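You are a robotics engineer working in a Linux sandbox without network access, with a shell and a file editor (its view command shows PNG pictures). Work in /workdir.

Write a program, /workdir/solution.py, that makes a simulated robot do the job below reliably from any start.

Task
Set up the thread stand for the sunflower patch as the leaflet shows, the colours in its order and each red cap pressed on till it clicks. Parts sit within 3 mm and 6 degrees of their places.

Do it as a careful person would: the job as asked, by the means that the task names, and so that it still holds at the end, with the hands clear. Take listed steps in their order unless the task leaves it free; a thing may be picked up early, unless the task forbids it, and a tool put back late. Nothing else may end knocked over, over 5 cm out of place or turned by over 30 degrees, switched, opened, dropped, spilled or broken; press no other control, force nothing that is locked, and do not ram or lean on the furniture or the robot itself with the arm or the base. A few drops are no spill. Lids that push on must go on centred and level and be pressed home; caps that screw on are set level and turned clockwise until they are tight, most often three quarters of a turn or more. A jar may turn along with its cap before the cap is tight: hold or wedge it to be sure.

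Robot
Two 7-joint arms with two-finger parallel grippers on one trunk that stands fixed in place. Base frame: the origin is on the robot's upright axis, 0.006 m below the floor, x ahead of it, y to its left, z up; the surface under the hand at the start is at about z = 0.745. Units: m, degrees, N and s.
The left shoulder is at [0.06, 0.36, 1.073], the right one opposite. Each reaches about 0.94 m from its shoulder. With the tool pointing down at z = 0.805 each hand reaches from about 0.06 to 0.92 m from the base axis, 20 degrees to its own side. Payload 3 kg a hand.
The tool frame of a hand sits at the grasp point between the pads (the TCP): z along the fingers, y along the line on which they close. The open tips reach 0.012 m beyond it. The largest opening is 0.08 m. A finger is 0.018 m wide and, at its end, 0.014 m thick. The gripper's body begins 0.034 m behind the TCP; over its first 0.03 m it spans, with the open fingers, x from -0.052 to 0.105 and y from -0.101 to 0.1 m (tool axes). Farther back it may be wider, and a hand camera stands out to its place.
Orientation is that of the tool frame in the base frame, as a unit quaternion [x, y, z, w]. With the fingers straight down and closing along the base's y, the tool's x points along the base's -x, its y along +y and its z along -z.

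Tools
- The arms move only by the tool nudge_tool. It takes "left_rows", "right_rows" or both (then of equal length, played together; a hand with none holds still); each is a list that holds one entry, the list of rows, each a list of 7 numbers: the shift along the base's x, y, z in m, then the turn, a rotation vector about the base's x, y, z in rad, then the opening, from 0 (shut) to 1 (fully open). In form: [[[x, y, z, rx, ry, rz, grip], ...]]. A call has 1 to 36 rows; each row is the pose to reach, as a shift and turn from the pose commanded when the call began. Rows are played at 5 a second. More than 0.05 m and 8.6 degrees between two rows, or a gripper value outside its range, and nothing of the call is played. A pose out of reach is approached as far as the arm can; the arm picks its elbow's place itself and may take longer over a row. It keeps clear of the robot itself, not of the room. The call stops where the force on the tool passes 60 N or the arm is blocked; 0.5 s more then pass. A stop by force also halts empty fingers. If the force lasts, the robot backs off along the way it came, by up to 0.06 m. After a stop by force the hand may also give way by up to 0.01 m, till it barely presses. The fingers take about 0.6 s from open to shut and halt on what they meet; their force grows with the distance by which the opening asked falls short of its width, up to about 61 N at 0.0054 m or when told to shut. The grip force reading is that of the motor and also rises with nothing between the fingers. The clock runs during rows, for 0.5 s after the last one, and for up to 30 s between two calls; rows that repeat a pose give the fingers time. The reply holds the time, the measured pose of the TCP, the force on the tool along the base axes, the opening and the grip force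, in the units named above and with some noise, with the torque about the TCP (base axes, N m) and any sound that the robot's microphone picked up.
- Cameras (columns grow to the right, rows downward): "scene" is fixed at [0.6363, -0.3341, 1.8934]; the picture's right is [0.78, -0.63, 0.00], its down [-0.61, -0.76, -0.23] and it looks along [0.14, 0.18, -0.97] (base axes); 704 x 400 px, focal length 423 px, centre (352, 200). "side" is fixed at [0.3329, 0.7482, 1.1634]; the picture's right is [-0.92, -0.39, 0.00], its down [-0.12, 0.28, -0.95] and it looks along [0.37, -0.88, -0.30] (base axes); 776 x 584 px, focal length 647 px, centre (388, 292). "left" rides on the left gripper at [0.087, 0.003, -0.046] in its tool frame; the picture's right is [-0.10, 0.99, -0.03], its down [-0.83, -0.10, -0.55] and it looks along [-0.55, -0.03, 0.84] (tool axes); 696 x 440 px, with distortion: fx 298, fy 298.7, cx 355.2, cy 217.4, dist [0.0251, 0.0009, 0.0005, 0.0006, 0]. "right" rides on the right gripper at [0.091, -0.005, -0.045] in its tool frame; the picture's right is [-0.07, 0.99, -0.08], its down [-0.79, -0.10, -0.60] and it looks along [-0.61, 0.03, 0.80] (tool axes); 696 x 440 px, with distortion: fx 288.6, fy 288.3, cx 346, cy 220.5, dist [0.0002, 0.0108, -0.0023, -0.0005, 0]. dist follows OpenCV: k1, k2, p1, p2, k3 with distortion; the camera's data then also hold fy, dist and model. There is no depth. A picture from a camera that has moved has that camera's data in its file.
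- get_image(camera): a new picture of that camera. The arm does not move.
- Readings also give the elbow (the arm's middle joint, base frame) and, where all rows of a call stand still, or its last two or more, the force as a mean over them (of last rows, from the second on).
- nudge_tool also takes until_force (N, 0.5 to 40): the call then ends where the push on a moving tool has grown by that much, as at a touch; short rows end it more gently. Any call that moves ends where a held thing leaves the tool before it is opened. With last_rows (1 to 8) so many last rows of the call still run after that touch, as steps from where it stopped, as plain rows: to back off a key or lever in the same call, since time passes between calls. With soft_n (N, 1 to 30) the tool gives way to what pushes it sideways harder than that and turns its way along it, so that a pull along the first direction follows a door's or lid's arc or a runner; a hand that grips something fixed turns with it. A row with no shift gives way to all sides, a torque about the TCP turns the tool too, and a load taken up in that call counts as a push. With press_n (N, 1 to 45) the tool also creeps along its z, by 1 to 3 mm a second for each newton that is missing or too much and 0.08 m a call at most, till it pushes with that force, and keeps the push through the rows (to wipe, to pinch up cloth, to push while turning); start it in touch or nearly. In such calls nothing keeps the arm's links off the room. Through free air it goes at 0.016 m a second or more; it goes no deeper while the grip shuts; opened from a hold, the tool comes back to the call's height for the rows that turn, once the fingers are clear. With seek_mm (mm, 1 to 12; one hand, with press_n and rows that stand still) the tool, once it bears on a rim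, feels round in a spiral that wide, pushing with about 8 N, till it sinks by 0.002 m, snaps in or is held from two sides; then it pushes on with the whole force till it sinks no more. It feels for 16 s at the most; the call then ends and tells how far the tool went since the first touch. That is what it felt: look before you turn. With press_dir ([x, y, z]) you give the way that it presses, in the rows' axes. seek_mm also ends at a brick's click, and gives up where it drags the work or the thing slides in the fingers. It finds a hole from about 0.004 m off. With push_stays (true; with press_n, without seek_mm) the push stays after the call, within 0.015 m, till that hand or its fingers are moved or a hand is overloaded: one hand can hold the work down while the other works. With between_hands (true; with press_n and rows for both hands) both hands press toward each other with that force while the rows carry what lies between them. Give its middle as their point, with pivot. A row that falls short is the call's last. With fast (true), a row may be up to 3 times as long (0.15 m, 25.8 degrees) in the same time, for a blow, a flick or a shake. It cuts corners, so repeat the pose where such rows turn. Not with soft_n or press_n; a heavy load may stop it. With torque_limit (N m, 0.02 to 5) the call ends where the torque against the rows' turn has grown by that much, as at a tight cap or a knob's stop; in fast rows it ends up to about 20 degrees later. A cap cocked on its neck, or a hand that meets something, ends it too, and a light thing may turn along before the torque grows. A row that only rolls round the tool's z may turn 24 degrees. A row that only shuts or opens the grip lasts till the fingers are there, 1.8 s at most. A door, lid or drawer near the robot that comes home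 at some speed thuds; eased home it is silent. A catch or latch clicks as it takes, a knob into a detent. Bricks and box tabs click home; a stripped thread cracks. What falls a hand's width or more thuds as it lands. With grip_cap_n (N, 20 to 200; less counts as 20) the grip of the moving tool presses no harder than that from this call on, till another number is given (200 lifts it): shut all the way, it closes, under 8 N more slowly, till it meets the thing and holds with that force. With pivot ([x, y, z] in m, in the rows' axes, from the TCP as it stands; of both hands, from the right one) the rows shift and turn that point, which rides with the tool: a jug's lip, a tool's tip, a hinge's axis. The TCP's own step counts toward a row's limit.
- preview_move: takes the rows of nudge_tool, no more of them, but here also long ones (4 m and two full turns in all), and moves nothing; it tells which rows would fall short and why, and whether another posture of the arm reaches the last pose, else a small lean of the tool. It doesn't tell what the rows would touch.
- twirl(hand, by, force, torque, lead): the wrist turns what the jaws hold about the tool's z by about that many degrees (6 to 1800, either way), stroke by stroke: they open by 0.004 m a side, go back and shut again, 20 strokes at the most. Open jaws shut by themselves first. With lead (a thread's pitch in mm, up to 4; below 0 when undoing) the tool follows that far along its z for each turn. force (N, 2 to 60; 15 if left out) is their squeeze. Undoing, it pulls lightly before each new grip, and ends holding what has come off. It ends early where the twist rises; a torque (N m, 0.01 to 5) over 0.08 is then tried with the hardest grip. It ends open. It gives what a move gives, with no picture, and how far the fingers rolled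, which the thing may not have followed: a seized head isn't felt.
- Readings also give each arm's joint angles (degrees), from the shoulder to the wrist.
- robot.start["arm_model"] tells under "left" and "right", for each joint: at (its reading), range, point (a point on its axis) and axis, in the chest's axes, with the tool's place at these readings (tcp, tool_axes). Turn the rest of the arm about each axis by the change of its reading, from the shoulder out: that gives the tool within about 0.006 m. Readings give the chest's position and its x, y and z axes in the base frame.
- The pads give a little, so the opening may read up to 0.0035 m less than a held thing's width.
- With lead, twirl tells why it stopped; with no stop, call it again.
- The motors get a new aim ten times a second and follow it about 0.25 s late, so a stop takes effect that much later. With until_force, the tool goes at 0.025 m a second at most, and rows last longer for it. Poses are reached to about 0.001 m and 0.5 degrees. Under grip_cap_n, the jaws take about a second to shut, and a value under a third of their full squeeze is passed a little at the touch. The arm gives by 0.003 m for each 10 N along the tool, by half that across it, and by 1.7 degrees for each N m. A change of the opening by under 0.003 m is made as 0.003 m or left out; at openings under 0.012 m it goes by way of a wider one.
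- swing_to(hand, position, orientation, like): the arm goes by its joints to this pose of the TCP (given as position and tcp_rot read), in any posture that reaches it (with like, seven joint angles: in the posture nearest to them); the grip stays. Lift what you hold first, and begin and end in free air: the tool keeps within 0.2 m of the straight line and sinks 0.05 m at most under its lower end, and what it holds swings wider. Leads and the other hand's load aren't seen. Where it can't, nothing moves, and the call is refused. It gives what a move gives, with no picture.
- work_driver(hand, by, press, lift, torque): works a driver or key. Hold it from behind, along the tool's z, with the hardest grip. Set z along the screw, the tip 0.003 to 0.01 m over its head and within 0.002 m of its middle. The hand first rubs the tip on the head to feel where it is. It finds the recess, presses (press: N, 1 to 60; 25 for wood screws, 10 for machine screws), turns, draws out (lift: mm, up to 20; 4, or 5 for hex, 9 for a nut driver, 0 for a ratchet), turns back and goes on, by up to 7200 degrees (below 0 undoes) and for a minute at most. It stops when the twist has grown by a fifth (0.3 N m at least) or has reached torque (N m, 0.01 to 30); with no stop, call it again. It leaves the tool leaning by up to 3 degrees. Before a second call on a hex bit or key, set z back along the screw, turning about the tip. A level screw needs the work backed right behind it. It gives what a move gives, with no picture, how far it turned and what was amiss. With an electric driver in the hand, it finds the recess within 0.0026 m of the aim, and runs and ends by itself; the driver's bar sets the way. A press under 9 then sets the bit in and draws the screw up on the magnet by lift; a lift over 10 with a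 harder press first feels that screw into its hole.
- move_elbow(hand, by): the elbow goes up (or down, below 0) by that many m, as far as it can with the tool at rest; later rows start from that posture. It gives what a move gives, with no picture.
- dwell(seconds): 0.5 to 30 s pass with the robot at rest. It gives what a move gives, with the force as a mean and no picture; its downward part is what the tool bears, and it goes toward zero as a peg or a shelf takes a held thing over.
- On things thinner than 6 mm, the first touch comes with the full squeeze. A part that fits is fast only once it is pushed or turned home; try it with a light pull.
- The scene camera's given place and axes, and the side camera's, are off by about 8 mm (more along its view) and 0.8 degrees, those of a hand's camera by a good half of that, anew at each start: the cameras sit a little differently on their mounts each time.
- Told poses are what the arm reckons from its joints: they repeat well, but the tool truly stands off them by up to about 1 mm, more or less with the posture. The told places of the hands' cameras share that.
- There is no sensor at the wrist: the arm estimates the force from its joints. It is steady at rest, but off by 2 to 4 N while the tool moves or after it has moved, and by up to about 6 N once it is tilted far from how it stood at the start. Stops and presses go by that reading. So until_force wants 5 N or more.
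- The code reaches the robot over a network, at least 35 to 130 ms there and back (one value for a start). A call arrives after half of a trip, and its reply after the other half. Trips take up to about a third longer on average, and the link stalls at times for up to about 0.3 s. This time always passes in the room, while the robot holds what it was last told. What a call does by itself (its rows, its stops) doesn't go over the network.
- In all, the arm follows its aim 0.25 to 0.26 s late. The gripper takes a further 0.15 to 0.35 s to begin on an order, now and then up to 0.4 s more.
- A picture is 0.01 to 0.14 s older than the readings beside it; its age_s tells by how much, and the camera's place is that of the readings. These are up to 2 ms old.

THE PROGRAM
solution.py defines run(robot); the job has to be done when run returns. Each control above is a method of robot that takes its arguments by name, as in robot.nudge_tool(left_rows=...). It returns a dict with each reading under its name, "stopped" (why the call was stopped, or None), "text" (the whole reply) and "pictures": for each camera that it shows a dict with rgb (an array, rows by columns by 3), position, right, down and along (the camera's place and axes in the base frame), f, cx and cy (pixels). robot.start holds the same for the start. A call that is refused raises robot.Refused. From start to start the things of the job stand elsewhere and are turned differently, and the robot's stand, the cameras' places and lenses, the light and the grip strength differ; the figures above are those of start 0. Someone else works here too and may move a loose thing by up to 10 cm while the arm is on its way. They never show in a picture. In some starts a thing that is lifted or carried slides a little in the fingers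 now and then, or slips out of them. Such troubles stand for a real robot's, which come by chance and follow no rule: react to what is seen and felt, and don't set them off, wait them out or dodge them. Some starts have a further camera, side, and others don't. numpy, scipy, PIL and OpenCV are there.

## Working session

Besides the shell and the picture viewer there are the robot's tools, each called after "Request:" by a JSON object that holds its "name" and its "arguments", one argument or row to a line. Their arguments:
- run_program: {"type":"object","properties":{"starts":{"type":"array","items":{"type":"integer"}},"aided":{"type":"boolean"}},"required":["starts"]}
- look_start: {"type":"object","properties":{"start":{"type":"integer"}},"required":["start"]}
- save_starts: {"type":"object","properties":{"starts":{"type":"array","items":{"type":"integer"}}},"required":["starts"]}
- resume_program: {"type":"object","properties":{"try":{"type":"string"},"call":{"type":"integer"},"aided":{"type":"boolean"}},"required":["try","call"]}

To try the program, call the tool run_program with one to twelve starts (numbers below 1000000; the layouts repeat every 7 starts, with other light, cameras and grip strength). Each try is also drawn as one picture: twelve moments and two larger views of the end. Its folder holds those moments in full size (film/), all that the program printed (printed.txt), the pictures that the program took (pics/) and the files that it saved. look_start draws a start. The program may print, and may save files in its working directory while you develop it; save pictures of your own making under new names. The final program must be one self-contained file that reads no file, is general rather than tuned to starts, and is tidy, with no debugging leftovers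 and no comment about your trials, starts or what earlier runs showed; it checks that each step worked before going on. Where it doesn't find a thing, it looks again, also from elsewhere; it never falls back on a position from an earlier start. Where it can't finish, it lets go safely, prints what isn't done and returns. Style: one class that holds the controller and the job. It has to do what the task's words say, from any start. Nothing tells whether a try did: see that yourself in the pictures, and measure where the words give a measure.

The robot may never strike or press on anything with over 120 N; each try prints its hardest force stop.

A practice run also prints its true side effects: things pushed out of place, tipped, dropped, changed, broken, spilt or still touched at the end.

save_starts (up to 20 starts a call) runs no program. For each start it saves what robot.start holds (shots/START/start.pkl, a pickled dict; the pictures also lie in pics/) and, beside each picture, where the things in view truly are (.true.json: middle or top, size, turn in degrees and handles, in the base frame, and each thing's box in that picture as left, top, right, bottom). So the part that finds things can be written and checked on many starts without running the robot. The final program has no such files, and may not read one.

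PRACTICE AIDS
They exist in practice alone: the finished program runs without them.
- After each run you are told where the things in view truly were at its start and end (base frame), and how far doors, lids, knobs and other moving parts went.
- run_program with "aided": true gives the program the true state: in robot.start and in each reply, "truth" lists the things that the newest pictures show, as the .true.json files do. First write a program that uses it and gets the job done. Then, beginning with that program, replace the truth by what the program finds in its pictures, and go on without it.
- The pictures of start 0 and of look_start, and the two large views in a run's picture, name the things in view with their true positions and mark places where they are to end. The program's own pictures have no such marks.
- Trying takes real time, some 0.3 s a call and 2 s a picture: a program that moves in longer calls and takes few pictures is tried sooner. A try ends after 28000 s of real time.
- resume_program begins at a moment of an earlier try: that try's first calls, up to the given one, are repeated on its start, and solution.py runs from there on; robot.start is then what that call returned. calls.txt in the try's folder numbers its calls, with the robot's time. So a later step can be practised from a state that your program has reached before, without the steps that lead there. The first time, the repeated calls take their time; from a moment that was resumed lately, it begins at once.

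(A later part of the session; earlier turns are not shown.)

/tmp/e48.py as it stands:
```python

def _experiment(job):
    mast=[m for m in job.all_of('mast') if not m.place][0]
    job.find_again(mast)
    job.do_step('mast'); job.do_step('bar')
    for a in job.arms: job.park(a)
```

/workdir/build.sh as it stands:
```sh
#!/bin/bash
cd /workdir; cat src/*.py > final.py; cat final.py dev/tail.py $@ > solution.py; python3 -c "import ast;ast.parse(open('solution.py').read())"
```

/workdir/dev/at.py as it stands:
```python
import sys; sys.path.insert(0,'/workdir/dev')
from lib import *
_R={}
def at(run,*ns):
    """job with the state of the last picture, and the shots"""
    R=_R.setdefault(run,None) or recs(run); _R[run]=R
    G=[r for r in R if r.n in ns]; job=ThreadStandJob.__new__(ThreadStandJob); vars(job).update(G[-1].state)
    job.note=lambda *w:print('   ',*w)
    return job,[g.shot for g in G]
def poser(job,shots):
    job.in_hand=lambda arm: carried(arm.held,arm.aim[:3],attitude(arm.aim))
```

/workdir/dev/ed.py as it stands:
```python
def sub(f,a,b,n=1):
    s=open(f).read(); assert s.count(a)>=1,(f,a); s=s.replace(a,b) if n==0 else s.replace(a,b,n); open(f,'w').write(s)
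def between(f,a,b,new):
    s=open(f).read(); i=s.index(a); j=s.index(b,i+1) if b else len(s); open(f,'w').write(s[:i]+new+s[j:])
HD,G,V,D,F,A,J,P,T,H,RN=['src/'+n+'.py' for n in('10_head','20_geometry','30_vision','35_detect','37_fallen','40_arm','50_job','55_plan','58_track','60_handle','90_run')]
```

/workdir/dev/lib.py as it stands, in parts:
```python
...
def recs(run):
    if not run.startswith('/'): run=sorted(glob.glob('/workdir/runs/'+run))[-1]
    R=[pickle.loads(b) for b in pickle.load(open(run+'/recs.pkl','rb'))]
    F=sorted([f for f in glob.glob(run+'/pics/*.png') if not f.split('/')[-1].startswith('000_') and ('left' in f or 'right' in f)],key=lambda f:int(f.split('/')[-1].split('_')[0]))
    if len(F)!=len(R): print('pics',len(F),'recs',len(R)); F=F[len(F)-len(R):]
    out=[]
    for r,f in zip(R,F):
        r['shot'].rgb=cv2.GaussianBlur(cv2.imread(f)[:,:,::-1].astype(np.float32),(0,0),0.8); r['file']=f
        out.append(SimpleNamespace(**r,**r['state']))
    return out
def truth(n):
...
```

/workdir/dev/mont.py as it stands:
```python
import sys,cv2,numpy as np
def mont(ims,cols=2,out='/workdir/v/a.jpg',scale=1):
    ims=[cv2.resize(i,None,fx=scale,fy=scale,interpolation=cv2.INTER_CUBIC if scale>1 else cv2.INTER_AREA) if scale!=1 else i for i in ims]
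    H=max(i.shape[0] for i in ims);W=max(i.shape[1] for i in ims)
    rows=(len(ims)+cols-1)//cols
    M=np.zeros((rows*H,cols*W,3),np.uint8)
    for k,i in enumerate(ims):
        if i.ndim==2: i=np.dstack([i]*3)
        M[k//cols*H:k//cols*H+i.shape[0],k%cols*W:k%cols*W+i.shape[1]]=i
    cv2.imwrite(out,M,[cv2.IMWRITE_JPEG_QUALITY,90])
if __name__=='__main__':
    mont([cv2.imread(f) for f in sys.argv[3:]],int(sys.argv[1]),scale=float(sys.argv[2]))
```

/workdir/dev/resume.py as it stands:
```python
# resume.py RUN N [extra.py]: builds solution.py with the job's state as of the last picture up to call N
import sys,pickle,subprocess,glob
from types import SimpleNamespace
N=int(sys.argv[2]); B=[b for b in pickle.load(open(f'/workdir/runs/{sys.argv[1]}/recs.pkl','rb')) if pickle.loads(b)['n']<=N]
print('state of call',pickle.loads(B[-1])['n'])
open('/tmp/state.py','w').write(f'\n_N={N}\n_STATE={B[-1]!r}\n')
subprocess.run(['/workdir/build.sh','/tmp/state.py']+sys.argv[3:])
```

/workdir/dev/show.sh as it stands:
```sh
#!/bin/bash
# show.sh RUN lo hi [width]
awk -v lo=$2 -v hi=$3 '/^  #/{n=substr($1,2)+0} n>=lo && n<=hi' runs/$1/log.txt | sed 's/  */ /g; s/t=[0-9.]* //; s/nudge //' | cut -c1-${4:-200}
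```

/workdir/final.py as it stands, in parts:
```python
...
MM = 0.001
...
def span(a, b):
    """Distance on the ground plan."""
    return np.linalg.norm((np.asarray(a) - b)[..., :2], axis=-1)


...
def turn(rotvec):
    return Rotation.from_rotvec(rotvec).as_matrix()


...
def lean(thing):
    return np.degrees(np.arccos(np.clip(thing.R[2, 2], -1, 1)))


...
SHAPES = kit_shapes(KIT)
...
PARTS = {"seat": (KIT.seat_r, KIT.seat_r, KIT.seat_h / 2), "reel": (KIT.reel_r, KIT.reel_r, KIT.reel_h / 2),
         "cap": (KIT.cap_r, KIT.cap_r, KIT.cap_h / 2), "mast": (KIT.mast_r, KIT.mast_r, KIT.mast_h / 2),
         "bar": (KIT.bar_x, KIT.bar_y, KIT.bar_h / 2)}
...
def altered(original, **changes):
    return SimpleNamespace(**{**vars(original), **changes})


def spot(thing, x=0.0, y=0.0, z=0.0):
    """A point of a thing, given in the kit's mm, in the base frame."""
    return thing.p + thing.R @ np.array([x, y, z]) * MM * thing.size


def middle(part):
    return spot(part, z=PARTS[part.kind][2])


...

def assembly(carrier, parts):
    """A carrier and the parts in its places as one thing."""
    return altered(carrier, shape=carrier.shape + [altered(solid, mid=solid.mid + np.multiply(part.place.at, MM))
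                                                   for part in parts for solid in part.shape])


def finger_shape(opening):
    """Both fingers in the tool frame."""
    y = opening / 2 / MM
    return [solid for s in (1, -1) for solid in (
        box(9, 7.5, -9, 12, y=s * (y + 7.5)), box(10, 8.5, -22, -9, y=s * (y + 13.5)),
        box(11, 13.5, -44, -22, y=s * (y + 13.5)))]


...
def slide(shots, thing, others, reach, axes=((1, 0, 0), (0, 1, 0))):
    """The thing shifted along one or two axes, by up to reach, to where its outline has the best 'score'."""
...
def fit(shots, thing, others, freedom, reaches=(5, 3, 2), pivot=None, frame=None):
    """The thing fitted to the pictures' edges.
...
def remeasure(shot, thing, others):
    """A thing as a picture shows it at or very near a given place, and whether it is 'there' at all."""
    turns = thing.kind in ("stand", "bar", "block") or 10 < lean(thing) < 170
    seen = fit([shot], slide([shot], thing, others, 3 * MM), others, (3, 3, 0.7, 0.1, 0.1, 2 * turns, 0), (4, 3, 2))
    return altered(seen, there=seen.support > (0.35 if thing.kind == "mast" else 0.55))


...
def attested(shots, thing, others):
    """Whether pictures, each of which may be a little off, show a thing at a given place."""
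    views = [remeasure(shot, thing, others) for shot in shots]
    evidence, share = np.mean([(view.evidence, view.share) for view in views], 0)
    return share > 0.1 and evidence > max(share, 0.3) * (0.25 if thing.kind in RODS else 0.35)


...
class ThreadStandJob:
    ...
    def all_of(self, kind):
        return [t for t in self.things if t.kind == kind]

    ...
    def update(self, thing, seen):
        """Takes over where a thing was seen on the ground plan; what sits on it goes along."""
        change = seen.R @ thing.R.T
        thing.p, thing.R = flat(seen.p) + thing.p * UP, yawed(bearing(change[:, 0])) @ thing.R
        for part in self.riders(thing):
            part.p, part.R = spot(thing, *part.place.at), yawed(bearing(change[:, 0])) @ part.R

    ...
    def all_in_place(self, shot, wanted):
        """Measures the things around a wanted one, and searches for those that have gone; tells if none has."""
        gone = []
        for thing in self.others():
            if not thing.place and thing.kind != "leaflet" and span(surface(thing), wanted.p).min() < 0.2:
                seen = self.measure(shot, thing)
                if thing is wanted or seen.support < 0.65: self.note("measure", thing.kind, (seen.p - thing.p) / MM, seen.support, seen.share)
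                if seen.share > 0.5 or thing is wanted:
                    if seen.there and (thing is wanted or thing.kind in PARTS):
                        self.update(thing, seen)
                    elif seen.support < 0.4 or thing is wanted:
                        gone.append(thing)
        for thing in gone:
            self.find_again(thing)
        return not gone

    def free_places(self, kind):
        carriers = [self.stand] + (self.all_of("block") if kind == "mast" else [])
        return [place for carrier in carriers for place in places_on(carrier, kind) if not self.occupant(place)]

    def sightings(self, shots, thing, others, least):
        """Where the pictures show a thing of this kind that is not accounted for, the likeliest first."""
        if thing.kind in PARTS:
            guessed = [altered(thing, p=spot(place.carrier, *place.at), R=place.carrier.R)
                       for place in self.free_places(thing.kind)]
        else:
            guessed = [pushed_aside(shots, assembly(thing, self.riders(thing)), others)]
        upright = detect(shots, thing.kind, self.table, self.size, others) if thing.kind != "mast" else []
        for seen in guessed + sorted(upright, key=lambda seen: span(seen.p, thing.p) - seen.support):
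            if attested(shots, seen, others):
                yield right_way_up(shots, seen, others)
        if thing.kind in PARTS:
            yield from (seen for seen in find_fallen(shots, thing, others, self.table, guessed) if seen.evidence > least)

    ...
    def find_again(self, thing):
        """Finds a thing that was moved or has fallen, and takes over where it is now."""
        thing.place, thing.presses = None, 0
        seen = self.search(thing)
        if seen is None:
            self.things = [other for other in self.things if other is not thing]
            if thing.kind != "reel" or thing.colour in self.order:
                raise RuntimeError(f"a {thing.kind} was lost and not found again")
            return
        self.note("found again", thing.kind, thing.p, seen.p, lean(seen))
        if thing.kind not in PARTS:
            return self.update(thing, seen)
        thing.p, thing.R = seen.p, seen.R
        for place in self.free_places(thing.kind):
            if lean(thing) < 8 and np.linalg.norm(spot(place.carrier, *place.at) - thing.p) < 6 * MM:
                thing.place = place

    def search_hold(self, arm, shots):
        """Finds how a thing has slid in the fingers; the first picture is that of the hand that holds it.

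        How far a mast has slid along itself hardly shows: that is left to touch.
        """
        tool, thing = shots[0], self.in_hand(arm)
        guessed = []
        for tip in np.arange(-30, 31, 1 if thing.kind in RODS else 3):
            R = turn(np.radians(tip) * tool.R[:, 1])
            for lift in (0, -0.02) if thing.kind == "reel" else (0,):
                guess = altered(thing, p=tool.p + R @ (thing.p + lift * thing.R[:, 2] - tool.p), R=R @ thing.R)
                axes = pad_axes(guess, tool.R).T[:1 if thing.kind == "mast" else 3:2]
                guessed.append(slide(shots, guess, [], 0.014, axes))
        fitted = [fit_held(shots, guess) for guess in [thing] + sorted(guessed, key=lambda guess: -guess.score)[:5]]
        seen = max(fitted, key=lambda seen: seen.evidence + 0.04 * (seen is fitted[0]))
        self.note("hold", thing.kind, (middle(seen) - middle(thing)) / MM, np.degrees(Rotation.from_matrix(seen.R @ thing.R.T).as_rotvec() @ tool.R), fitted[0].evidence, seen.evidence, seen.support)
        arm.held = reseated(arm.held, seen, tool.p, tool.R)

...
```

View /workdir/v/a.jpg

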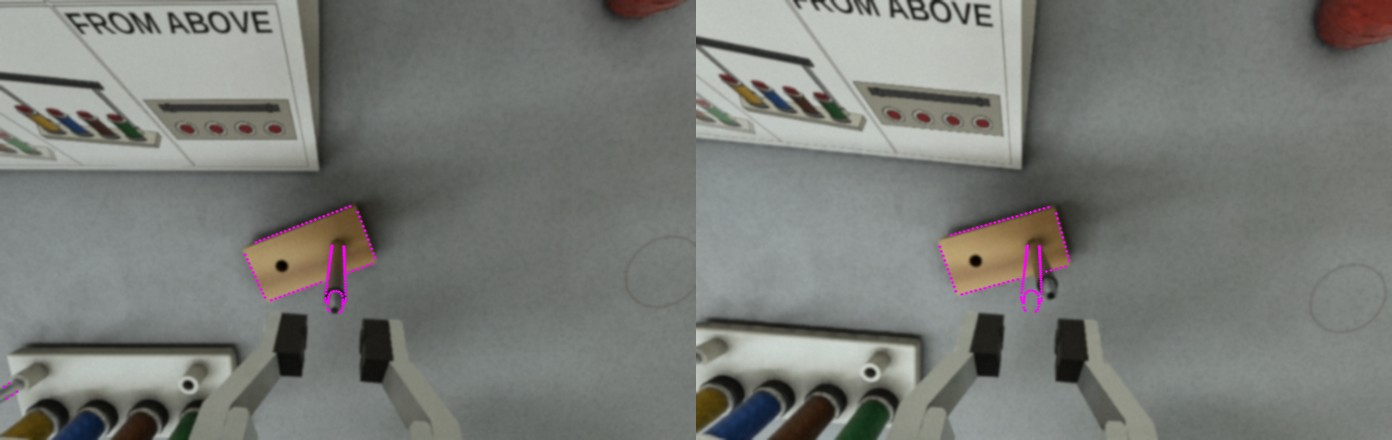

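```bash
cd /workdir && cat src/37_fallen.py | sed -n 1,202p; grep -n "^def make" -A8 src/20_geometry.py
```

```text
# ---------------------------------------------------------------- finding fallen parts

def accounted_for(shot, others):
    """A mask of where a picture shows known things, but for the plate and the block, on which parts may lie."""
    mask = np.zeros(shot.rgb.shape[:2], np.float32)
    for thing in others + shot.fingers:
        for solid in (s for s in thing.shape[thing.kind in ("stand", "block"):] if s.half[2] > 0):
            grown = altered(solid, half=solid.half + (6 if thing.kind == "leaflet" else 2) * MM)
            points = thing.p + surface_points([grown]) @ thing.R.T * thing.size
            points = points[unit(points - shot.eye) @ shot.axes[:, 2] > 0.4]
            if len(points):
                cv2.fillConvexPoly(mask, cv2.convexHull(project(shot, points).astype(np.int32)), 1)
    return mask


def blob_middles(shots, part, table):
    """Points where rays through new patches of a round part's tone and size meet, the best attested first."""
    tones = {"seat": [DARK], "reel": [DARK, WOOD], "cap": [RED]}[part.kind]
    bundles, points = [], np.zeros((0, 3))
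    for shot in shots:
        pixels = []
        for contour in (contour for tone in tones for contour in blobs(shot, tone, shot.known)):
            centre, sides, _ = cv2.minAreaRect(contour)
            depth = (at_height(shot, np.array(centre), table) - shot.eye) @ shot.axes[:, 2]
            if 1 < max(sides) * depth / shot.focal[0] / (PARTS[part.kind][0] * MM) < 4.5 and min(sides) > max(sides) / 4:
                pixels.append(centre)
        bundles.append((shot.eye, unit(rays(shot, np.reshape(pixels, (-1, 2))))))
    for (eye_a, a), (eye_b, b) in itertools.combinations(bundles, 2):
        normal = np.cross(a[:, None], b)
        along = np.cross(b, normal) @ (eye_b - eye_a) / np.maximum((normal ** 2).sum(2), 1e-9)
        meeting = eye_a + along[..., None] * a[:, None]
        close = (abs(unit(normal) @ (eye_b - eye_a)) < 0.01) & (abs(meeting[..., 2] - table - 0.06) < 0.075)
        points = np.vstack([points, meeting[close]])
    while len(points):
        near = np.linalg.norm(points[:, None] - points, axis=2) < 0.012
        group = near[near.sum(1).argmax()]
        yield points[group].mean(0)
        points = points[~group]


def round_guesses(shots, part, others, table):
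    """A round part in all attitudes, wherever something of its tone lies that is not accounted for."""
    axes = [yawed(angle) @ turn([0, np.radians(tilt), 0]) @ UP
            for tilt, turns in ((0, 1), (22, 360), (45, 360), (68, 360), (90, 180)) for angle in range(0, turns, 20)]
    for point, axis in itertools.product(itertools.islice(blob_middles(shots, part, table), 8), axes):
        guess = posed(part, point, pointing(axis))
        guess.p += max(table - surface(guess)[:, 2].min(), 0) * UP
        yield slide(shots, guess, others, 0.012)


def straight_edges(shot):
    """The ends, in pixels, of a picture's longest straight edges but for those of known things."""
    found = cv2.createLineSegmentDetector().detect(shot.rgb.mean(2).astype(np.uint8))[0]
    if found is None:
        return []
    ends = found.reshape(-1, 2, 2).astype(float)
    lengths = np.linalg.norm(ends[:, 0] - ends[:, 1], axis=1)
    known = sample(shot.known, np.linspace(ends[:, 0], ends[:, 1], 7)).mean(0) > 0.7
    return [ends[i] for i in np.argsort(-lengths) if lengths[i] > 25 and not known[i]][:40]


def rod_lines(shots, others, table):
    """Middles and directions of the straight edges on or above the table that are not accounted for."""
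    edges = [straight_edges(shot) for shot in shots]
    pieces = [at_height(shot, ends, table + 6 * MM) for shot, found in zip(shots, edges) for ends in found]
    for (a, edges_a), (b, edges_b) in itertools.combinations(zip(shots, edges), 2):
        rays_a, rays_b = ([unit(rays(shot, ends)) for ends in found] for shot, found in ((a, edges_a), (b, edges_b)))
        for ray_a, ray_b in itertools.product(rays_a, rays_b):
            normal = unit(np.cross(*ray_b))
            piece = a.eye + ray_a * ((b.eye - a.eye) @ normal / (ray_a @ normal + 1e-9))[:, None]
            overlap = np.linalg.norm(unit(piece.mean(0) - b.eye) - unit(ray_b.mean(0))) < np.linalg.norm(ray_b[0] - ray_b[1]) / 2
            if overlap and abs(piece[:, 2] - table - 0.085).max() < 0.09 and piece[:, 2].max() > table + 0.012:
                pieces.append(piece)
    lines = []
    for a, b in sorted(pieces, key=lambda piece: -np.linalg.norm(piece[0] - piece[1])):
        new = all(np.linalg.norm(np.cross([a - p, b - p], axis), axis=1).max() > 6 * MM for p, axis in lines)
        if new and 0.03 < np.linalg.norm(a - b) < 0.23 and not inside((a + b) / 2, others, 2 * MM)[0]:
            lines.append(((a + b) / 2, unit(b - a)))
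    return lines


def bar_edge_guesses(shots, bar, others, table):
    """The bar along each straight edge, on its face or on its side."""
    for (point, axis), angle in itertools.product(rod_lines(shots, others, table)[:80], (0, 90)):
        R = pointing(axis) @ yawed(angle) @ turn([0, -np.pi / 2, 0])
        guess = slide(shots, posed(bar, point, R), others, 0.01, pointing(axis).T[:2])
        yield slide(shots, guess, others, 0.08, [axis])


def cross_sections(shot, points, axes, offsets):
    """A picture's brightness across rods (rods by points), so many mm beside their axes, and where it counts."""
    across = unit(np.cross(axes[:, None], shot.eye - points))
    pixels = project(shot, points[:, :, None] + across[:, :, None] * np.array(offsets)[:, None] * MM)
    centre = pixels.mean(2)
    return np.log(sample(shot.rgb, pixels).mean(3) + 10), in_frame(shot, centre) * (1 - sample(shot.known, centre))


def gleam(shots, points, axes):
    """How clearly, from 0 to 1, the pictures show a steel rod at the points: bright along its axis, dark beside."""
    total = 0
    for shot in shots:
        shade, counts = cross_sections(shot, points, axes, (-6.5, -5, -1.5, 1.5, 5, 6.5))
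        ridge = np.maximum(shade[..., 2:4].mean(2) - np.maximum(shade[..., :2].min(2), shade[..., 4:].min(2)), 0)
        total += counts * ridge / (ridge + 0.15) / len(shots)
    return total


def narrowing(shots, mast):
    """How much better a mast's top matches its shaft in the pictures if it is taken to be as thin as the pin."""
    points = np.array([[spot(mast, z=KIT.mast_h - below - i) for i in range(7)] for below in (2, 20)])
    axes, offsets = np.tile(mast.R[:, 2], (2, 1)), np.arange(-7, 8)
    total = 0
    for shot in shots:
        misfits = []
        for centre, scale in itertools.product(np.arange(-2, 2.1, 0.5), (1, KIT.pin_r / KIT.mast_r)):
            top = cross_sections(shot, points, axes, centre + offsets * scale)[0][0]
            shaft = cross_sections(shot, points, axes, centre + offsets)[0][1]
            misfits.append(1 - unit(top.mean(0) - top.mean()) @ unit(shaft.mean(0) - shaft.mean()))
        same, thin = np.reshape(misfits, (-1, 2)).min(0)
        total += (same - thin) / (same + thin + 0.05)
    return total


def find_mast(shots, mast, others, table, hints):
    """The mast whose gleam shows best and stops at both its ends, with its 'evidence'."""
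    def merit(ends):
        axes, middles = unit(ends[:, 1] - ends[:, 0]), ends.mean(1)
        along = gleam(shots, middles[:, None] + steps[:, None] * axes[:, None], axes)
        return along[:, 2:-2].mean(1) - along[:, [0, 1, -2, -1]].sum(1) / (len(steps) - 4)

    length = KIT.mast_h * MM * mast.size
    steps = (np.arange(-2, 42) + 0.5) / 40 * length - length / 2
    lines = rod_lines(shots, others, table)[:120] + [(middle(hint), hint.R[:, 2]) for hint in hints]
    shifts = np.array(list(itertools.product((-4, 0, 4), (-4, 0, 4), range(-60, 61, 20)))) * MM
    guessed = []
    for point, axis in lines:
        ends = (point + shifts @ pointing(axis).T)[:, None] + np.outer([-length / 2, length / 2], axis)
        guessed.append(ends[merit(ends).argmax()])
    guessed = np.array(guessed)[np.argsort(-merit(np.array(guessed)))[:8]]
    scatter = np.random.default_rng(0)
    for ends, spread in itertools.product(guessed, np.geomspace(8, 0.7, 14) * MM):
        tried = ends + scatter.normal(0, spread, (120, 2, 3)) * (scatter.random((120, 2, 3)) < 0.4)
        tried[0] = ends
        tried[..., 2] = np.maximum(tried[..., 2], table + KIT.mast_r * MM * mast.size)
        ends[:] = tried[merit(tried).argmax()]
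    best = guessed[merit(guessed).argmax()]
    mast = altered(posed(mast, best.mean(0), pointing(unit(best[1] - best[0]))), evidence=merit(guessed).max() - CHANCE_GLEAM)
    return max(mast, flipped(mast), key=lambda way_round: narrowing(shots, way_round))


def hole_shows(shots, cap, others):
    """Whether the middle of a cap's upper face is dark, so that it truly is the underside; None if unseen."""
    points = np.array([spot(cap, x, y, KIT.cap_h) for x, y in ((0, 0), (9, 0), (0, 9), (-9, 0), (0, -9))])
    shades = [sample(shot.rgb, project(shot, points))[:, 0] for shot in shots
              if unit(shot.eye - points[0]) @ cap.R[:, 2] > 0.3 and in_sight(shot, points, others).all()]
    return bool(np.mean([shade[0] / np.median(shade[1:]) for shade in shades]) < 0.8) if shades else None


def right_way_up(shots, part, others):
    """A part whose outline is the same upside down, with its axis as it truly points, or else upward."""
    part = flipped(part) if lean(part) > 90 else part
    if part.kind == "cap" and (hole_shows(shots, part, others) or hole_shows(shots, flipped(part), others) is False):
        return flipped(part)
    return part


def levelled(part):
    """A part turned about its middle to the nearest attitude in which it can lie on a level top."""
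    R = part.R if part.kind == "bar" else pointing(part.R[:, 2])
    upward = max(np.vstack([R.T, -R.T]), key=lambda axis: axis[2])
    return posed(part, middle(part), turn(unit(np.cross(upward, UP)) * np.arccos(min(upward[2], 1))) @ R)


def settled(part, table):
    """A part set level, and onto the table, if it was measured as nearly so."""
    part = part if part.kind == "bar" else altered(part, R=pointing(part.R[:, 2]))
    if abs(surface(levelled(part)) - surface(part)).max() < 2.5 * MM:
        part = levelled(part)
    height = surface(part)[:, 2].min() - table
    return altered(part, p=part.p - height * UP) if abs(height) < 3 * MM else part


def find_fallen(shots, part, others, table, hints):
    """The places and attitudes in which several pictures show a part, with the best 'evidence' first."""
    shots = [altered(shot, known=accounted_for(shot, others)) for shot in shots]
    if part.kind == "mast":
        return [settled(find_mast(shots, part, others, table, hints), table)]
    guesser = bar_edge_guesses if part.kind == "bar" else round_guesses
    guessed = sorted(guesser(shots, part, others, table), key=lambda guess: -guess.score)
    found = []
    for seen in [*hints, *guessed[:12]]:
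        long_axis = seen.R[:, 0 if part.kind == "bar" else 2]
        for reaches in ((5, 4, 3), (3, 2, 2)):
            seen = slide(shots, seen, others, 0.012, [long_axis])
            seen = fit(shots, seen, others, (5, 5, 5, 8, 8, 8, 0), reaches, middle(seen))
        level = fit(shots, levelled(seen), others, (5, 5, 5, 0, 0, 8, 0), (3, 2, 2), middle(seen))
        seen = level if level.evidence > seen.evidence - 0.06 else seen
        if surface(seen)[:, 2].min() > table - 3 * MM and inside(core(seen), others, 0).mean() < 0.1:
            found.append(settled(right_way_up(shots, seen, others), table))
    return sorted(found, key=lambda seen: -seen.evidence)


94:def make(kind, p, R=None, size=1.0):
95-    return SimpleNamespace(kind=kind, shape=SHAPES[kind], p=np.array(p, float), R=np.eye(3) if R is None else np.array(R),
96-                           size=size, colour=None, place=None, presses=0, clicked=False)
97-
98-
99-def altered(original, **changes):
100-    return SimpleNamespace(**{**vars(original), **changes})
101-
102-
```

```bash
cd /workdir && dev/show.sh 021_start48 180 191 230; echo; dev/show.sh 021_start49 174 186 230; echo; dev/show.sh 015_start37 151 161 230
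```

```text
 #180 look right
[50] placed cap [-0.0679 -0.208 1.3929] 0.1424 1.0000 1.0000
 #181 r n=5 d=[ 6.1 0.7 -18.1] -> [0.7507, -0.0009, 0.8856] F[0.3, 0.2, 0.7] w0.0323/0.0 q[18, 49, 13, 74, -18, 48, -146] 
 #182 r n=2 d=[0. 0. 0.] -> [0.7506, -0.0009, 0.8856] F[0.2, 0.0, 0.7] w0.0/21.4 q[18, 49, 13, 74, -18, 48, -146] 
 #183 r n=11 d=[ -0. -0.1 -32.8] {'until_force': 6} -> [0.7506, -0.0013, 0.8633] F[0.6, 0.8, 1.5] w0.0/22.0 q[18, 51, 13, 74, -19, 46, -146] stopped in row 10 (right hand): the force on the tool changed by as much as was asked; th
 #184 r n=6 d=[0. 0. 0.] {'press_n': 13, 'press_dir': [0, 0, -1]} -> [0.7506, -0.001, 0.8629] F[-3.3, -1.4, 13.0] w0.0/21.7 q[18, 52, 13, 73, -19, 47, -146] 
 #185 r n=6 d=[0. 0. 0.] {'press_n': 20, 'press_dir': [0, 0, -1]} -> [0.7506, -0.001, 0.8628] F[-6.0, -3.2, 19.3] w0.0/21.6 q[18, 52, 13, 73, -19, 47, -146] 
 #186 r n=6 d=[0. 0. 0.] {'press_n': 26, 'press_dir': [0, 0, -1]} -> [0.7509, -0.0009, 0.8624] F[-8.5, -4.6, 25.5] w0.0/22.2 q[18, 52, 13, 73, -19, 47, -146] 
 #187 r n=6 d=[0. 0. 0.] {'press_n': 32, 'press_dir': [0, 0, -1]} -> [0.7512, -0.0009, 0.8619] F[-10.7, -6.2, 32.1] w0.0/21.5 q[18, 52, 13, 73, -19, 47, -146] 
 #188 r n=6 d=[0. 0. 0.] {'press_n': 38, 'press_dir': [0, 0, -1]} -> [0.7519, -0.0011, 0.8622] F[-0.8, -1.1, 1.1] w0.0029/0.0 q[18, 52, 13, 73, -19, 47, -146] stopped in row 2 (right hand): the force on the tool passed its limit a
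 #189 r n=7 d=[0. 0. 0.] {'press_n': 5, 'press_dir': [0, 0, -1]} -> [0.752, -0.0016, 0.862] F[-2.2, -1.1, 6.1] w0.0003/1.1 q[18, 52, 13, 73, -19, 47, -146] 
[51] pressed True [ 1.4092 -0.4638 0.9511]
 #190 r n=5 d=[ 0. 0. 50.] -> [0.7517, -0.0012, 0.9089] F[0.3, 1.4, 0.2] w0.0/0.0 q[17, 48, 14, 73, -18, 51, -147] 
[52] plan cap 30.0000 right 0.9490 [ 0.751 -0.3587 0.7657 -22.953 28. -0. ] 
 #191 r n=12 d=[ -0.7 -357.5 -83.2] -> [0.7512, -0.3586, 0.8263] F[1.5, 0.9, -0.7] w0.036/0.0 q[9, 39, -12, 109, -32, 7, -124] 

 #174 r n=5 d=[ 0. 0. 50.] -> [0.7971, -0.024, 0.8974] F[1.3, -0.3, 3.5] w0.0318/0.0 q[30, 54, -2, 64, -29, 51, -101] 
 #175 look right
[42] placed cap [ 0.587 -0.4709 4.1612] 0.0341 1.0000 1.0000
 #176 r n=9 d=[ 3.2 -0.5 -12.4] -> [0.7999, -0.0245, 0.8852] F[-2.2, -3.1, 1.5] w0.0318/0.0 q[16, 50, 10, 78, -32, 27, -140] 
 #177 r n=2 d=[0. 0. 0.] -> [0.7999, -0.0245, 0.8852] F[-2.0, -3.3, 1.8] w0.0/23.1 q[16, 50, 10, 78, -32, 27, -140] 
 #178 r n=12 d=[ 0.4 -0. -33.2] {'until_force': 6} -> [0.8009, -0.0245, 0.8621] F[-1.8, -2.9, 2.7] w0.0/22.6 q[16, 53, 9, 77, -33, 25, -139] stopped in row 10 (right hand): the force on the tool changed by as much as was asked; th
 #179 r n=6 d=[0. 0. 0.] {'press_n': 13, 'press_dir': [0, 0, -1]} -> [0.8011, -0.0245, 0.8618] F[-2.9, -4.6, 13.6] w0.0/23.0 q[16, 53, 9, 77, -33, 24, -138] 
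 #180 r n=6 d=[0. 0. 0.] {'press_n': 20, 'press_dir': [0, 0, -1]} -> [0.8013, -0.0245, 0.8616] F[-5.9, -6.2, 21.1] w0.0/22.4 q[16, 53, 9, 77, -33, 24, -138] 
 #181 r n=6 d=[0. 0. 0.] {'press_n': 26, 'press_dir': [0, 0, -1]} -> [0.8011, -0.0246, 0.8613] F[-7.6, -7.4, 25.5] w0.0/22.6 q[16, 53, 9, 77, -34, 24, -138] 
 #182 r n=6 d=[0. 0. 0.] {'press_n': 32, 'press_dir': [0, 0, -1]} -> [0.8011, -0.0246, 0.8612] F[-9.3, -8.7, 31.5] w0.0/22.9 q[16, 53, 9, 77, -34, 24, -138] 
 #183 r n=6 d=[0. 0. 0.] {'press_n': 38, 'press_dir': [0, 0, -1]} -> [0.8018, -0.0246, 0.8606] F[-4.1, -4.0, 5.5] w0.0/22.3 q[16, 53, 9, 78, -34, 24, -138] stopped in row 6 (right hand): the force on the tool passed its limit at 6
 #184 r n=7 d=[0. 0. 0.] {'press_n': 5, 'press_dir': [0, 0, -1]} -> [0.802, -0.0245, 0.8605] F[-2.8, -3.2, 4.8] w0.0/0.2 q[17, 53, 9, 78, -34, 24, -138] 
[42] pressed True [1.6529 0.0387 0.4564]
 #185 r n=5 d=[ 0. 0. 50.] -> [0.8025, -0.0246, 0.9089] F[-1.6, -2.4, 1.8] w0.0/0.0 q[15, 48, 11, 79, -33, 27, -140] 
[43] plan cap 30.0000 right 1.0093 [ 0.7328 -0.3964 0.7629 -24.0425 28. -0. ] 
 #186 r n=12 d=[ -69.7 -371.8 -86. ] -> [0.7323, -0.3964, 0.824] F[0.0, 0.0, 2.1] w0.036/0.0 q[4, 37, -10, 113, -39, 4, -120] 

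 #151 r n=15 d=[ 0. 0.1 -34.2] {'until_force': 9} -> [0.825, -0.01, 0.845] F[-2.9, 1.6, 3.5] w0.0266/37.5 q[29, 63, -7, 59, 6, 38, -176] 
[36] down 1.8026 of 9.8455 early 0.0000 [-0.2549 0.1112]
 #152 r n=2 d=[0. 0. 0.] -> [0.8249, -0.01, 0.845] F[-2.9, 1.5, -0.8] w0.0326/0.0 q[29, 63, -7, 59, 6, 38, -176] 
 #153 r n=5 d=[ 0. 0. 50.] -> [0.8252, -0.01, 0.892] F[-0.7, 1.3, -4.0] w0.0326/0.2 q[29, 58, -7, 60, 5, 41, -175] 
 #154 look right
[36] placed cap [-0.1934 0.1245 2.1261] 0.1447 1.0000 1.0000
 #155 r n=5 d=[ 4.3 0.9 -12.9] -> [0.8294, -0.0094, 0.8797] F[-1.7, 1.4, -2.1] w0.0326/0.2 q[31, 61, -11, 57, 4, 42, -163] 
 #156 r n=2 d=[0. 0. 0.] -> [0.8294, -0.0095, 0.8797] F[-1.7, 1.4, -2.0] w0.0/37.2 q[31, 61, -11, 57, 4, 42, -163] 
 #157 r n=12 d=[ 0.1 0.3 -33.6] {'until_force': 6} -> [0.8293, -0.0093, 0.8563] F[-2.4, 1.4, -1.2] w0.0/36.7 q[31, 64, -10, 55, 4, 41, -163] stopped in row 11 (right hand): the force on the tool changed by as much as was asked; th
 #158 r n=6 d=[0. 0. 0.] {'press_n': 13, 'press_dir': [0, 0, -1]} -> [0.8297, -0.0093, 0.8558] F[-8.7, -2.0, 12.8] w0.0/36.9 q[31, 64, -10, 55, 4, 41, -163] 
 #159 r n=6 d=[0. 0. 0.] {'press_n': 20, 'press_dir': [0, 0, -1]} -> [0.8305, -0.0089, 0.855] F[-1.8, 2.7, -1.4] w0.0/36.8 q[30, 64, -10, 55, 3, 41, -163] stopped in row 6 (right hand): the force on the tool passed its limit at 60
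 #160 r n=7 d=[0. 0. 0.] {'press_n': 5, 'press_dir': [0, 0, -1]} -> [0.8306, -0.0088, 0.8548] F[-4.0, 1.1, 5.6] w0.0001/0.3 q[30, 64, -10, 55, 3, 41, -163] 
[36] pressed True [1.0882 0.3101 0.7247]
 #161 r n=5 d=[ 0. 0. 50.] -> [0.8301, -0.0088, 0.8999] F[-1.6, 0.7, -2.3] w0.0/0.1 q[30, 59, -9, 56, 2, 44, -163] 
[36] plan cap -30.0000 right 1.0667 [ 0.8396 -0.2939 0.7541 -21.4766 28. -0. ] 
```

```bash
cd /workdir && cat > /tmp/p.py <<'EOF'
import sys; sys.path.insert(0,'dev')
from ed import *
sub(F,'''def hole_shows(''','''def leaning(shots, mast, others):
    """A mast that stands in a hole, with the lean that suits the pictures best."""
    tilts = turn(np.radians([(x, y, 0) for x, y in itertools.product(range(-5, 6), repeat=2)]))
    best = max((slide(shots, altered(mast, R=R), others, 0) for R in tilts), key=lambda guess: guess.score)
    return fit(shots, best, others, (0.5, 0.5, 0, 0.5, 0.5, 0, 0), (3, 2))


def hole_shows(''')
sub(T,'''                       for place in self.free_places(thing.kind)]
        else:''','''                       for place in self.free_places(thing.kind)]
            guessed = [leaning(shots, guess, others) if thing.kind == "mast" else guess for guess in guessed]
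        else:''')
EOF
python3 /tmp/p.py; cat > /tmp/t.py <<'EOF'
import sys; sys.path.insert(0,'dev')
from at import *
for ns in ((315,317,319),(340,342,344),(348,350,352),(258,260,262),(270,272,274)):
    job,shots=at('022_start48',*ns)
    for t in job.things: t.shape=SHAPES[t.kind]
    ms=job.all_of('mast'); m=min(ms,key=lambda m:(m.place is not None and m.place.carrier is job.stand,m.place is not None)); m.place=None
    others=job.others(m); print(ns,len(shots))
    for place in job.free_places('mast'):
        g=altered(m,p=spot(place.carrier,*place.at),R=place.carrier.R); t0=time.time()
        s=leaning(shots,g,others)
        print('  ',place.carrier.kind,place.at[0],round(lean(s),1),middle(s),round(s.support,2),round(s.share,2),attested(shots,s,others),[round(remeasure(x,s,others).support,2) for x in shots],attested(shots,g,others),round(time.time()-t0,1))
EOF
python3 /tmp/t.py
```

```text
pics 88 recs 85
(315, 317, 319) 3
   stand 92.0 5.0 [ 0.7669 -0.1215  0.8398] 0.45 0.12 False [np.float64(0.38), np.float64(0.29), 0.0] False 0.7
   block -30.0 4.8 [ 0.8642 -0.3172  0.8303] 0.75 0.81 True [np.float64(0.81), np.float64(0.87), np.float64(0.73)] False 0.7
   block 30.0 4.1 [ 0.8571 -0.2601  0.8304] 0.19 0.82 False [np.float64(0.35), np.float64(0.08), np.float64(0.27)] False 0.7
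(340, 342, 344) 3
   stand 92.0 7.1 [ 0.7605 -0.1343  0.8395] 0.11 0.49 False [np.float64(0.13), np.float64(0.43), 0.0] False 0.7
   block -30.0 5.7 [ 0.8651 -0.318   0.8302] 0.81 0.5 True [0.0, np.float64(0.81), np.float64(0.84)] True 0.7
   block 30.0 5.1 [ 0.8497 -0.2537  0.8303] 0.26 0.78 False [np.float64(0.27), np.float64(0.27), np.float64(0.42)] False 0.7
(348, 350, 352) 3
   stand 92.0 6.2 [ 0.7621 -0.1341  0.8396] 0.23 0.77 False [np.float64(0.37), np.float64(0.37), np.float64(0.35)] False 0.7
   block -30.0 4.9 [ 0.8643 -0.317   0.8303] 0.77 0.81 True [np.float64(0.61), np.float64(0.92), np.float64(0.72)] False 0.7
   block 30.0 3.6 [ 0.8549 -0.2586  0.8304] 0.3 0.87 False [np.float64(0.46), np.float64(0.11), np.float64(0.18)] False 0.7
(258, 260, 262) 1
   stand -92.0 5.8 [0.8163 0.0473 0.8397] 0.25 0.78 False [np.float64(0.31)] False 0.2
   stand 92.0 7.1 [ 0.7734 -0.1214  0.8395] 0.11 0.37 False [np.float64(0.13)] False 0.2
   block 30.0 7.1 [ 0.8629 -0.2485  0.83  ] 0.14 0.56 False [np.float64(0.25)] False 0.2
(270, 272, 274) 1
   stand -92.0 5.0 [0.8191 0.0409 0.8398] 0.22 0.78 False [np.float64(0.26)] False 0.3
   stand 92.0 7.1 [ 0.7733 -0.1214  0.8395] 0.11 0.41 False [np.float64(0.2)] False 0.2
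   block 30.0 6.3 [ 0.8627 -0.2501  0.8301] 0.25 0.48 False [np.float64(0.24)] False 0.2
```

```bash
cd /workdir && cat > /tmp/p.py <<'EOF'
import sys; sys.path.insert(0,'dev')
from ed import *
between(G,'def assembly(','def finger_shape','''def assembly(carrier, parts):
    """A carrier and the parts that stand upright in its places as one thing."""
    return altered(carrier, shape=carrier.shape + [altered(solid, mid=solid.mid + np.multiply(part.place.at, MM))
                                                   for part in parts if lean(part) < 1.5 for solid in part.shape])


''')
sub(G,"presses=0, clicked=False)","presses=0, clicked=False, faint=False)")
sub(D,'''(0.35 if thing.kind == "mast" else 0.55)''','''(0.35 if thing.faint or thing.kind == "mast" else 0.55)''')
sub(T,'''        if thing.kind not in PARTS:
            return self.update(thing, seen)
''','''        thing.faint = span(seen.p, thing.p) < 3 * MM  # it never left, so it only shows badly from some side
        if thing.kind not in PARTS:
            return self.update(thing, seen)
''')
sub(T,'''                    elif seen.support < 0.4 or thing is wanted:''','''                    elif not seen.there and (seen.support < 0.4 or thing is wanted):''')
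sub('dev/tail.py',"for t in job.things: t.shape=SHAPES[t.kind]","for t in job.things: t.shape=SHAPES[t.kind]; t.faint=getattr(t,'faint',False)")
sub('dev/lib.py',"        out.append(SimpleNamespace(**r,**r['state']))","        out.append(SimpleNamespace(**r,**r['state']))\n        for t in out[-1].things: t.faint=getattr(t,'faint',False)")
EOF
python3 /tmp/p.py; grep -n "put\b\|#30[0-9] " runs/022_start48/log.txt | cut -c1-100; python3 dev/resume.py 022_start48 305
```

```text
61:  #300 look left
63:  #301 nudge l t=722.3 n=1 d=[ 2.2 -1.3 -1.9]  -> [0.815, 0.0399, 0.9567] F[-0.5, -1.9, -1.3] w0.
64:  #302 nudge l t=727.7 n=24 d=[ -0.    0.  -69.6] {'until_force': 9} -> [0.8148, 0.0402, 0.8878] 
66:  #303 nudge l t=729.1 n=2 d=[0. 0. 0.]  -> [0.8145, 0.0403, 0.8867] F[-0.5, -1.4, -1.7] w0.0172/
67:  #304 nudge l t=730.8 n=5 d=[ 0.  0. 50.]  -> [0.8143, 0.04, 0.9367] F[-0.9, -3.0, -1.9] w0.0172
68:  #305 look left
71:  #306 nudge l t=735.1 n=17 d=[-364.8  439.8  111.8]  -> [0.45, 0.4801, 1.0487] F[-0.8, -1.6, -0.
72:  #307 nudge r t=738.5 n=14 d=[ 411.3  168.1 -110.8]  -> [0.8612, -0.3119, 0.9376] F[1.0, -0.2, -
73:  #308 look right
75:  #309 nudge r t=742.0 n=13 d=[ -0.1   0.2 -59.9] {'until_force': 9} -> [0.8616, -0.3116, 0.8784]
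state of call 305
```

```bash
cd /workdir && sed -n '250,256p;300,312p' runs/022_start48/calls.txt | cut -c1-140
```

```text
250 583.4 s nudge_tool
251 587.4 s nudge_tool
252 587.7 s get_image
253 587.8 s get_image
254 588.0 s get_image
255 593.2 s nudge_tool
256 593.3 s get_image
300 721.3 s get_image
301 722.3 s nudge_tool
302 727.7 s nudge_tool
303 729.1 s nudge_tool
304 730.8 s nudge_tool
305 730.9 s get_image
306 735.1 s nudge_tool
307 738.5 s nudge_tool
308 738.6 s get_image
309 742.0 s nudge_tool
310 743.4 s nudge_tool
311 745.3 s nudge_tool
312 747.9 s dwell
```

```bash
cd /workdir && cat > /tmp/p.py <<'EOF'
import sys; sys.path.insert(0,'dev')
from ed import *
between(T,'''        thing.faint = span(''','''    def search_hold''','''        stayed = span(seen.p, thing.p) < 3 * MM
        if thing.kind in PARTS:
            thing.p, thing.R = seen.p, seen.R
            for place in self.free_places(thing.kind):
                if lean(thing) < 8 and np.linalg.norm(spot(place.carrier, *place.at) - thing.p) < 6 * MM:
                    thing.place = place
        else:
            self.update(thing, seen)
        thing.faint = stayed  # it only shows badly from some side: less evidence will do for the next look

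''')
sub(T,'''        change = seen.R @ thing.R.T
        thing.p, thing.R = flat''','''        change, thing.faint = seen.R @ thing.R.T, False
        thing.p, thing.R = flat''')
EOF
python3 /tmp/p.py; python3 dev/resume.py 022_start48 305
```

```text
state of call 305
```

Request:
{"name": "resume_program", "arguments": {
  "try": "022_start48",
  "call": 305
}}

```text
start 48: the program ran to its end; ended at 780 s after 23 calls; force stops 0; side effects: none; picture: runs/023_start48/film.png
truly, at the start (base frame, m): thread stand base middle [0.757, -0.036, 0.797], turned -105.0 degrees; reel seat middle [0.578, -0.272, 0.754], turned -94.0 degrees; yellow embroidery reel middle [0.937, 0.215, 0.778], turned -133.0 degrees; reel seat middle [0.569, -0.397, 0.754], turned -87.0 degrees; blue embroidery reel middle [0.849, 0.136, 0.778], turned -90.0 degrees; reel seat middle [0.688, -0.28, 0.754], turned -98.0 degrees; brown embroidery reel middle [0.617, 0.24, 0.778], turned -93.0 degrees; reel seat middle [0.636, -0.403, 0.754], turned -86.0 degrees; green embroidery reel middle [0.76, 0.216, 0.778], turned -117.0 degrees; guide mast middle [0.857, -0.256, 0.831], turned -146.0 degrees; guide mast middle [0.862, -0.313, 0.831], turned -177.0 degrees; thread guide bar middle [0.588, -0.081, 0.755], turned -99.0 degrees; reel cap middle [0.682, -0.21, 0.755], turned -121.0 degrees; reel cap middle [0.736, -0.215, 0.755], turned -143.0 degrees; reel cap middle [0.751, -0.36, 0.755], turned -130.0 degrees; reel cap middle [0.861, -0.38, 0.755], turned -93.0 degrees
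truly, at the end (base frame, m): thread stand base middle [0.757, -0.036, 0.797], turned -105.0 degrees; reel seat middle [0.759, 0.053, 0.771], turned -85.0 degrees; yellow embroidery reel middle [0.759, 0.053, 0.806], turned -164.0 degrees; reel seat middle [0.729, -0.058, 0.771], turned -52.0 degrees; blue embroidery reel middle [0.744, -0.002, 0.806], turned -60.0 degrees; reel seat middle [0.744, -0.002, 0.771], turned -56.0 degrees; brown embroidery reel middle [0.729, -0.058, 0.806], turned -70.0 degrees; reel seat middle [0.714, -0.113, 0.771], turned -40.0 degrees; green embroidery reel middle [0.714, -0.113, 0.806], turned -94.0 degrees; guide mast middle [0.813, 0.04, 0.84], turned -174.0 degrees; guide mast middle [0.767, -0.129, 0.84], turned -162.0 degrees; thread guide bar middle [0.588, -0.081, 0.755], turned -99.0 degrees; reel cap middle [0.759, 0.053, 0.842], turned -144.0 degrees; reel cap middle [0.744, -0.002, 0.842], turned -62.0 degrees; reel cap middle [0.729, -0.058, 0.842], turned -122.0 degrees; reel cap middle [0.714, -0.113, 0.842], turned -143.0 degrees
```

```bash
cd /workdir && python3 dev/resume.py 022_start48 315 /tmp/e48.py
```

```text
state of call 315
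```

Request:
{"name": "resume_program", "arguments": {
  "try": "022_start48",
  "call": 315
}}

```text
start 48: the program ran to its end; ended at 856 s after 45 calls; force stops 0; side effects: none; picture: runs/024_start48/film.png
truly, at the start (base frame, m): thread stand base middle [0.757, -0.036, 0.797], turned -105.0 degrees; reel seat middle [0.578, -0.272, 0.754], turned -94.0 degrees; yellow embroidery reel middle [0.937, 0.215, 0.778], turned -133.0 degrees; reel seat middle [0.569, -0.397, 0.754], turned -87.0 degrees; blue embroidery reel middle [0.849, 0.136, 0.778], turned -90.0 degrees; reel seat middle [0.688, -0.28, 0.754], turned -98.0 degrees; brown embroidery reel middle [0.617, 0.24, 0.778], turned -93.0 degrees; reel seat middle [0.636, -0.403, 0.754], turned -86.0 degrees; green embroidery reel middle [0.76, 0.216, 0.778], turned -117.0 degrees; guide mast middle [0.857, -0.256, 0.831], turned -146.0 degrees; guide mast middle [0.862, -0.313, 0.831], turned -177.0 degrees; thread guide bar middle [0.588, -0.081, 0.755], turned -99.0 degrees; reel cap middle [0.682, -0.21, 0.755], turned -121.0 degrees; reel cap middle [0.736, -0.215, 0.755], turned -143.0 degrees; reel cap middle [0.751, -0.36, 0.755], turned -130.0 degrees; reel cap middle [0.861, -0.38, 0.755], turned -93.0 degrees
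truly, at the end (base frame, m): thread stand base middle [0.757, -0.036, 0.797], turned -105.0 degrees; reel seat middle [0.759, 0.053, 0.771], turned -85.0 degrees; yellow embroidery reel middle [0.759, 0.053, 0.806], turned -164.0 degrees; reel seat middle [0.729, -0.058, 0.771], turned -52.0 degrees; blue embroidery reel middle [0.744, -0.002, 0.806], turned -60.0 degrees; reel seat middle [0.744, -0.002, 0.771], turned -56.0 degrees; brown embroidery reel middle [0.729, -0.058, 0.806], turned -70.0 degrees; reel seat middle [0.714, -0.113, 0.771], turned -40.0 degrees; green embroidery reel middle [0.714, -0.113, 0.806], turned -94.0 degrees; guide mast middle [0.813, 0.04, 0.84], turned -174.0 degrees; guide mast middle [0.766, -0.129, 0.84], turned -164.0 degrees; thread guide bar middle [0.789, -0.045, 0.905], turned -106.0 degrees; reel cap middle [0.759, 0.053, 0.842], turned -144.0 degrees; reel cap middle [0.744, -0.002, 0.842], turned -62.0 degrees; reel cap middle [0.729, -0.058, 0.842], turned -122.0 degrees; reel cap middle [0.714, -0.113, 0.842], turned -143.0 degrees
```

```bash
cd /workdir && cat > /tmp/drop.py <<'EOF'

import random as _rd
_DROP={'mast':[None]*_rd.randrange(2)+[_rd.uniform(0.15,0.95)],'reel':[None]*_rd.randrange(4)+[_rd.uniform(0.1,0.9)]}
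EOF
./build.sh /tmp/drop.py; rm -rf runs/014_* runs/023_*; df -h /workdir | tail -1
```

```text
/dev/vda        252G  3.1G   79G   4% /
```

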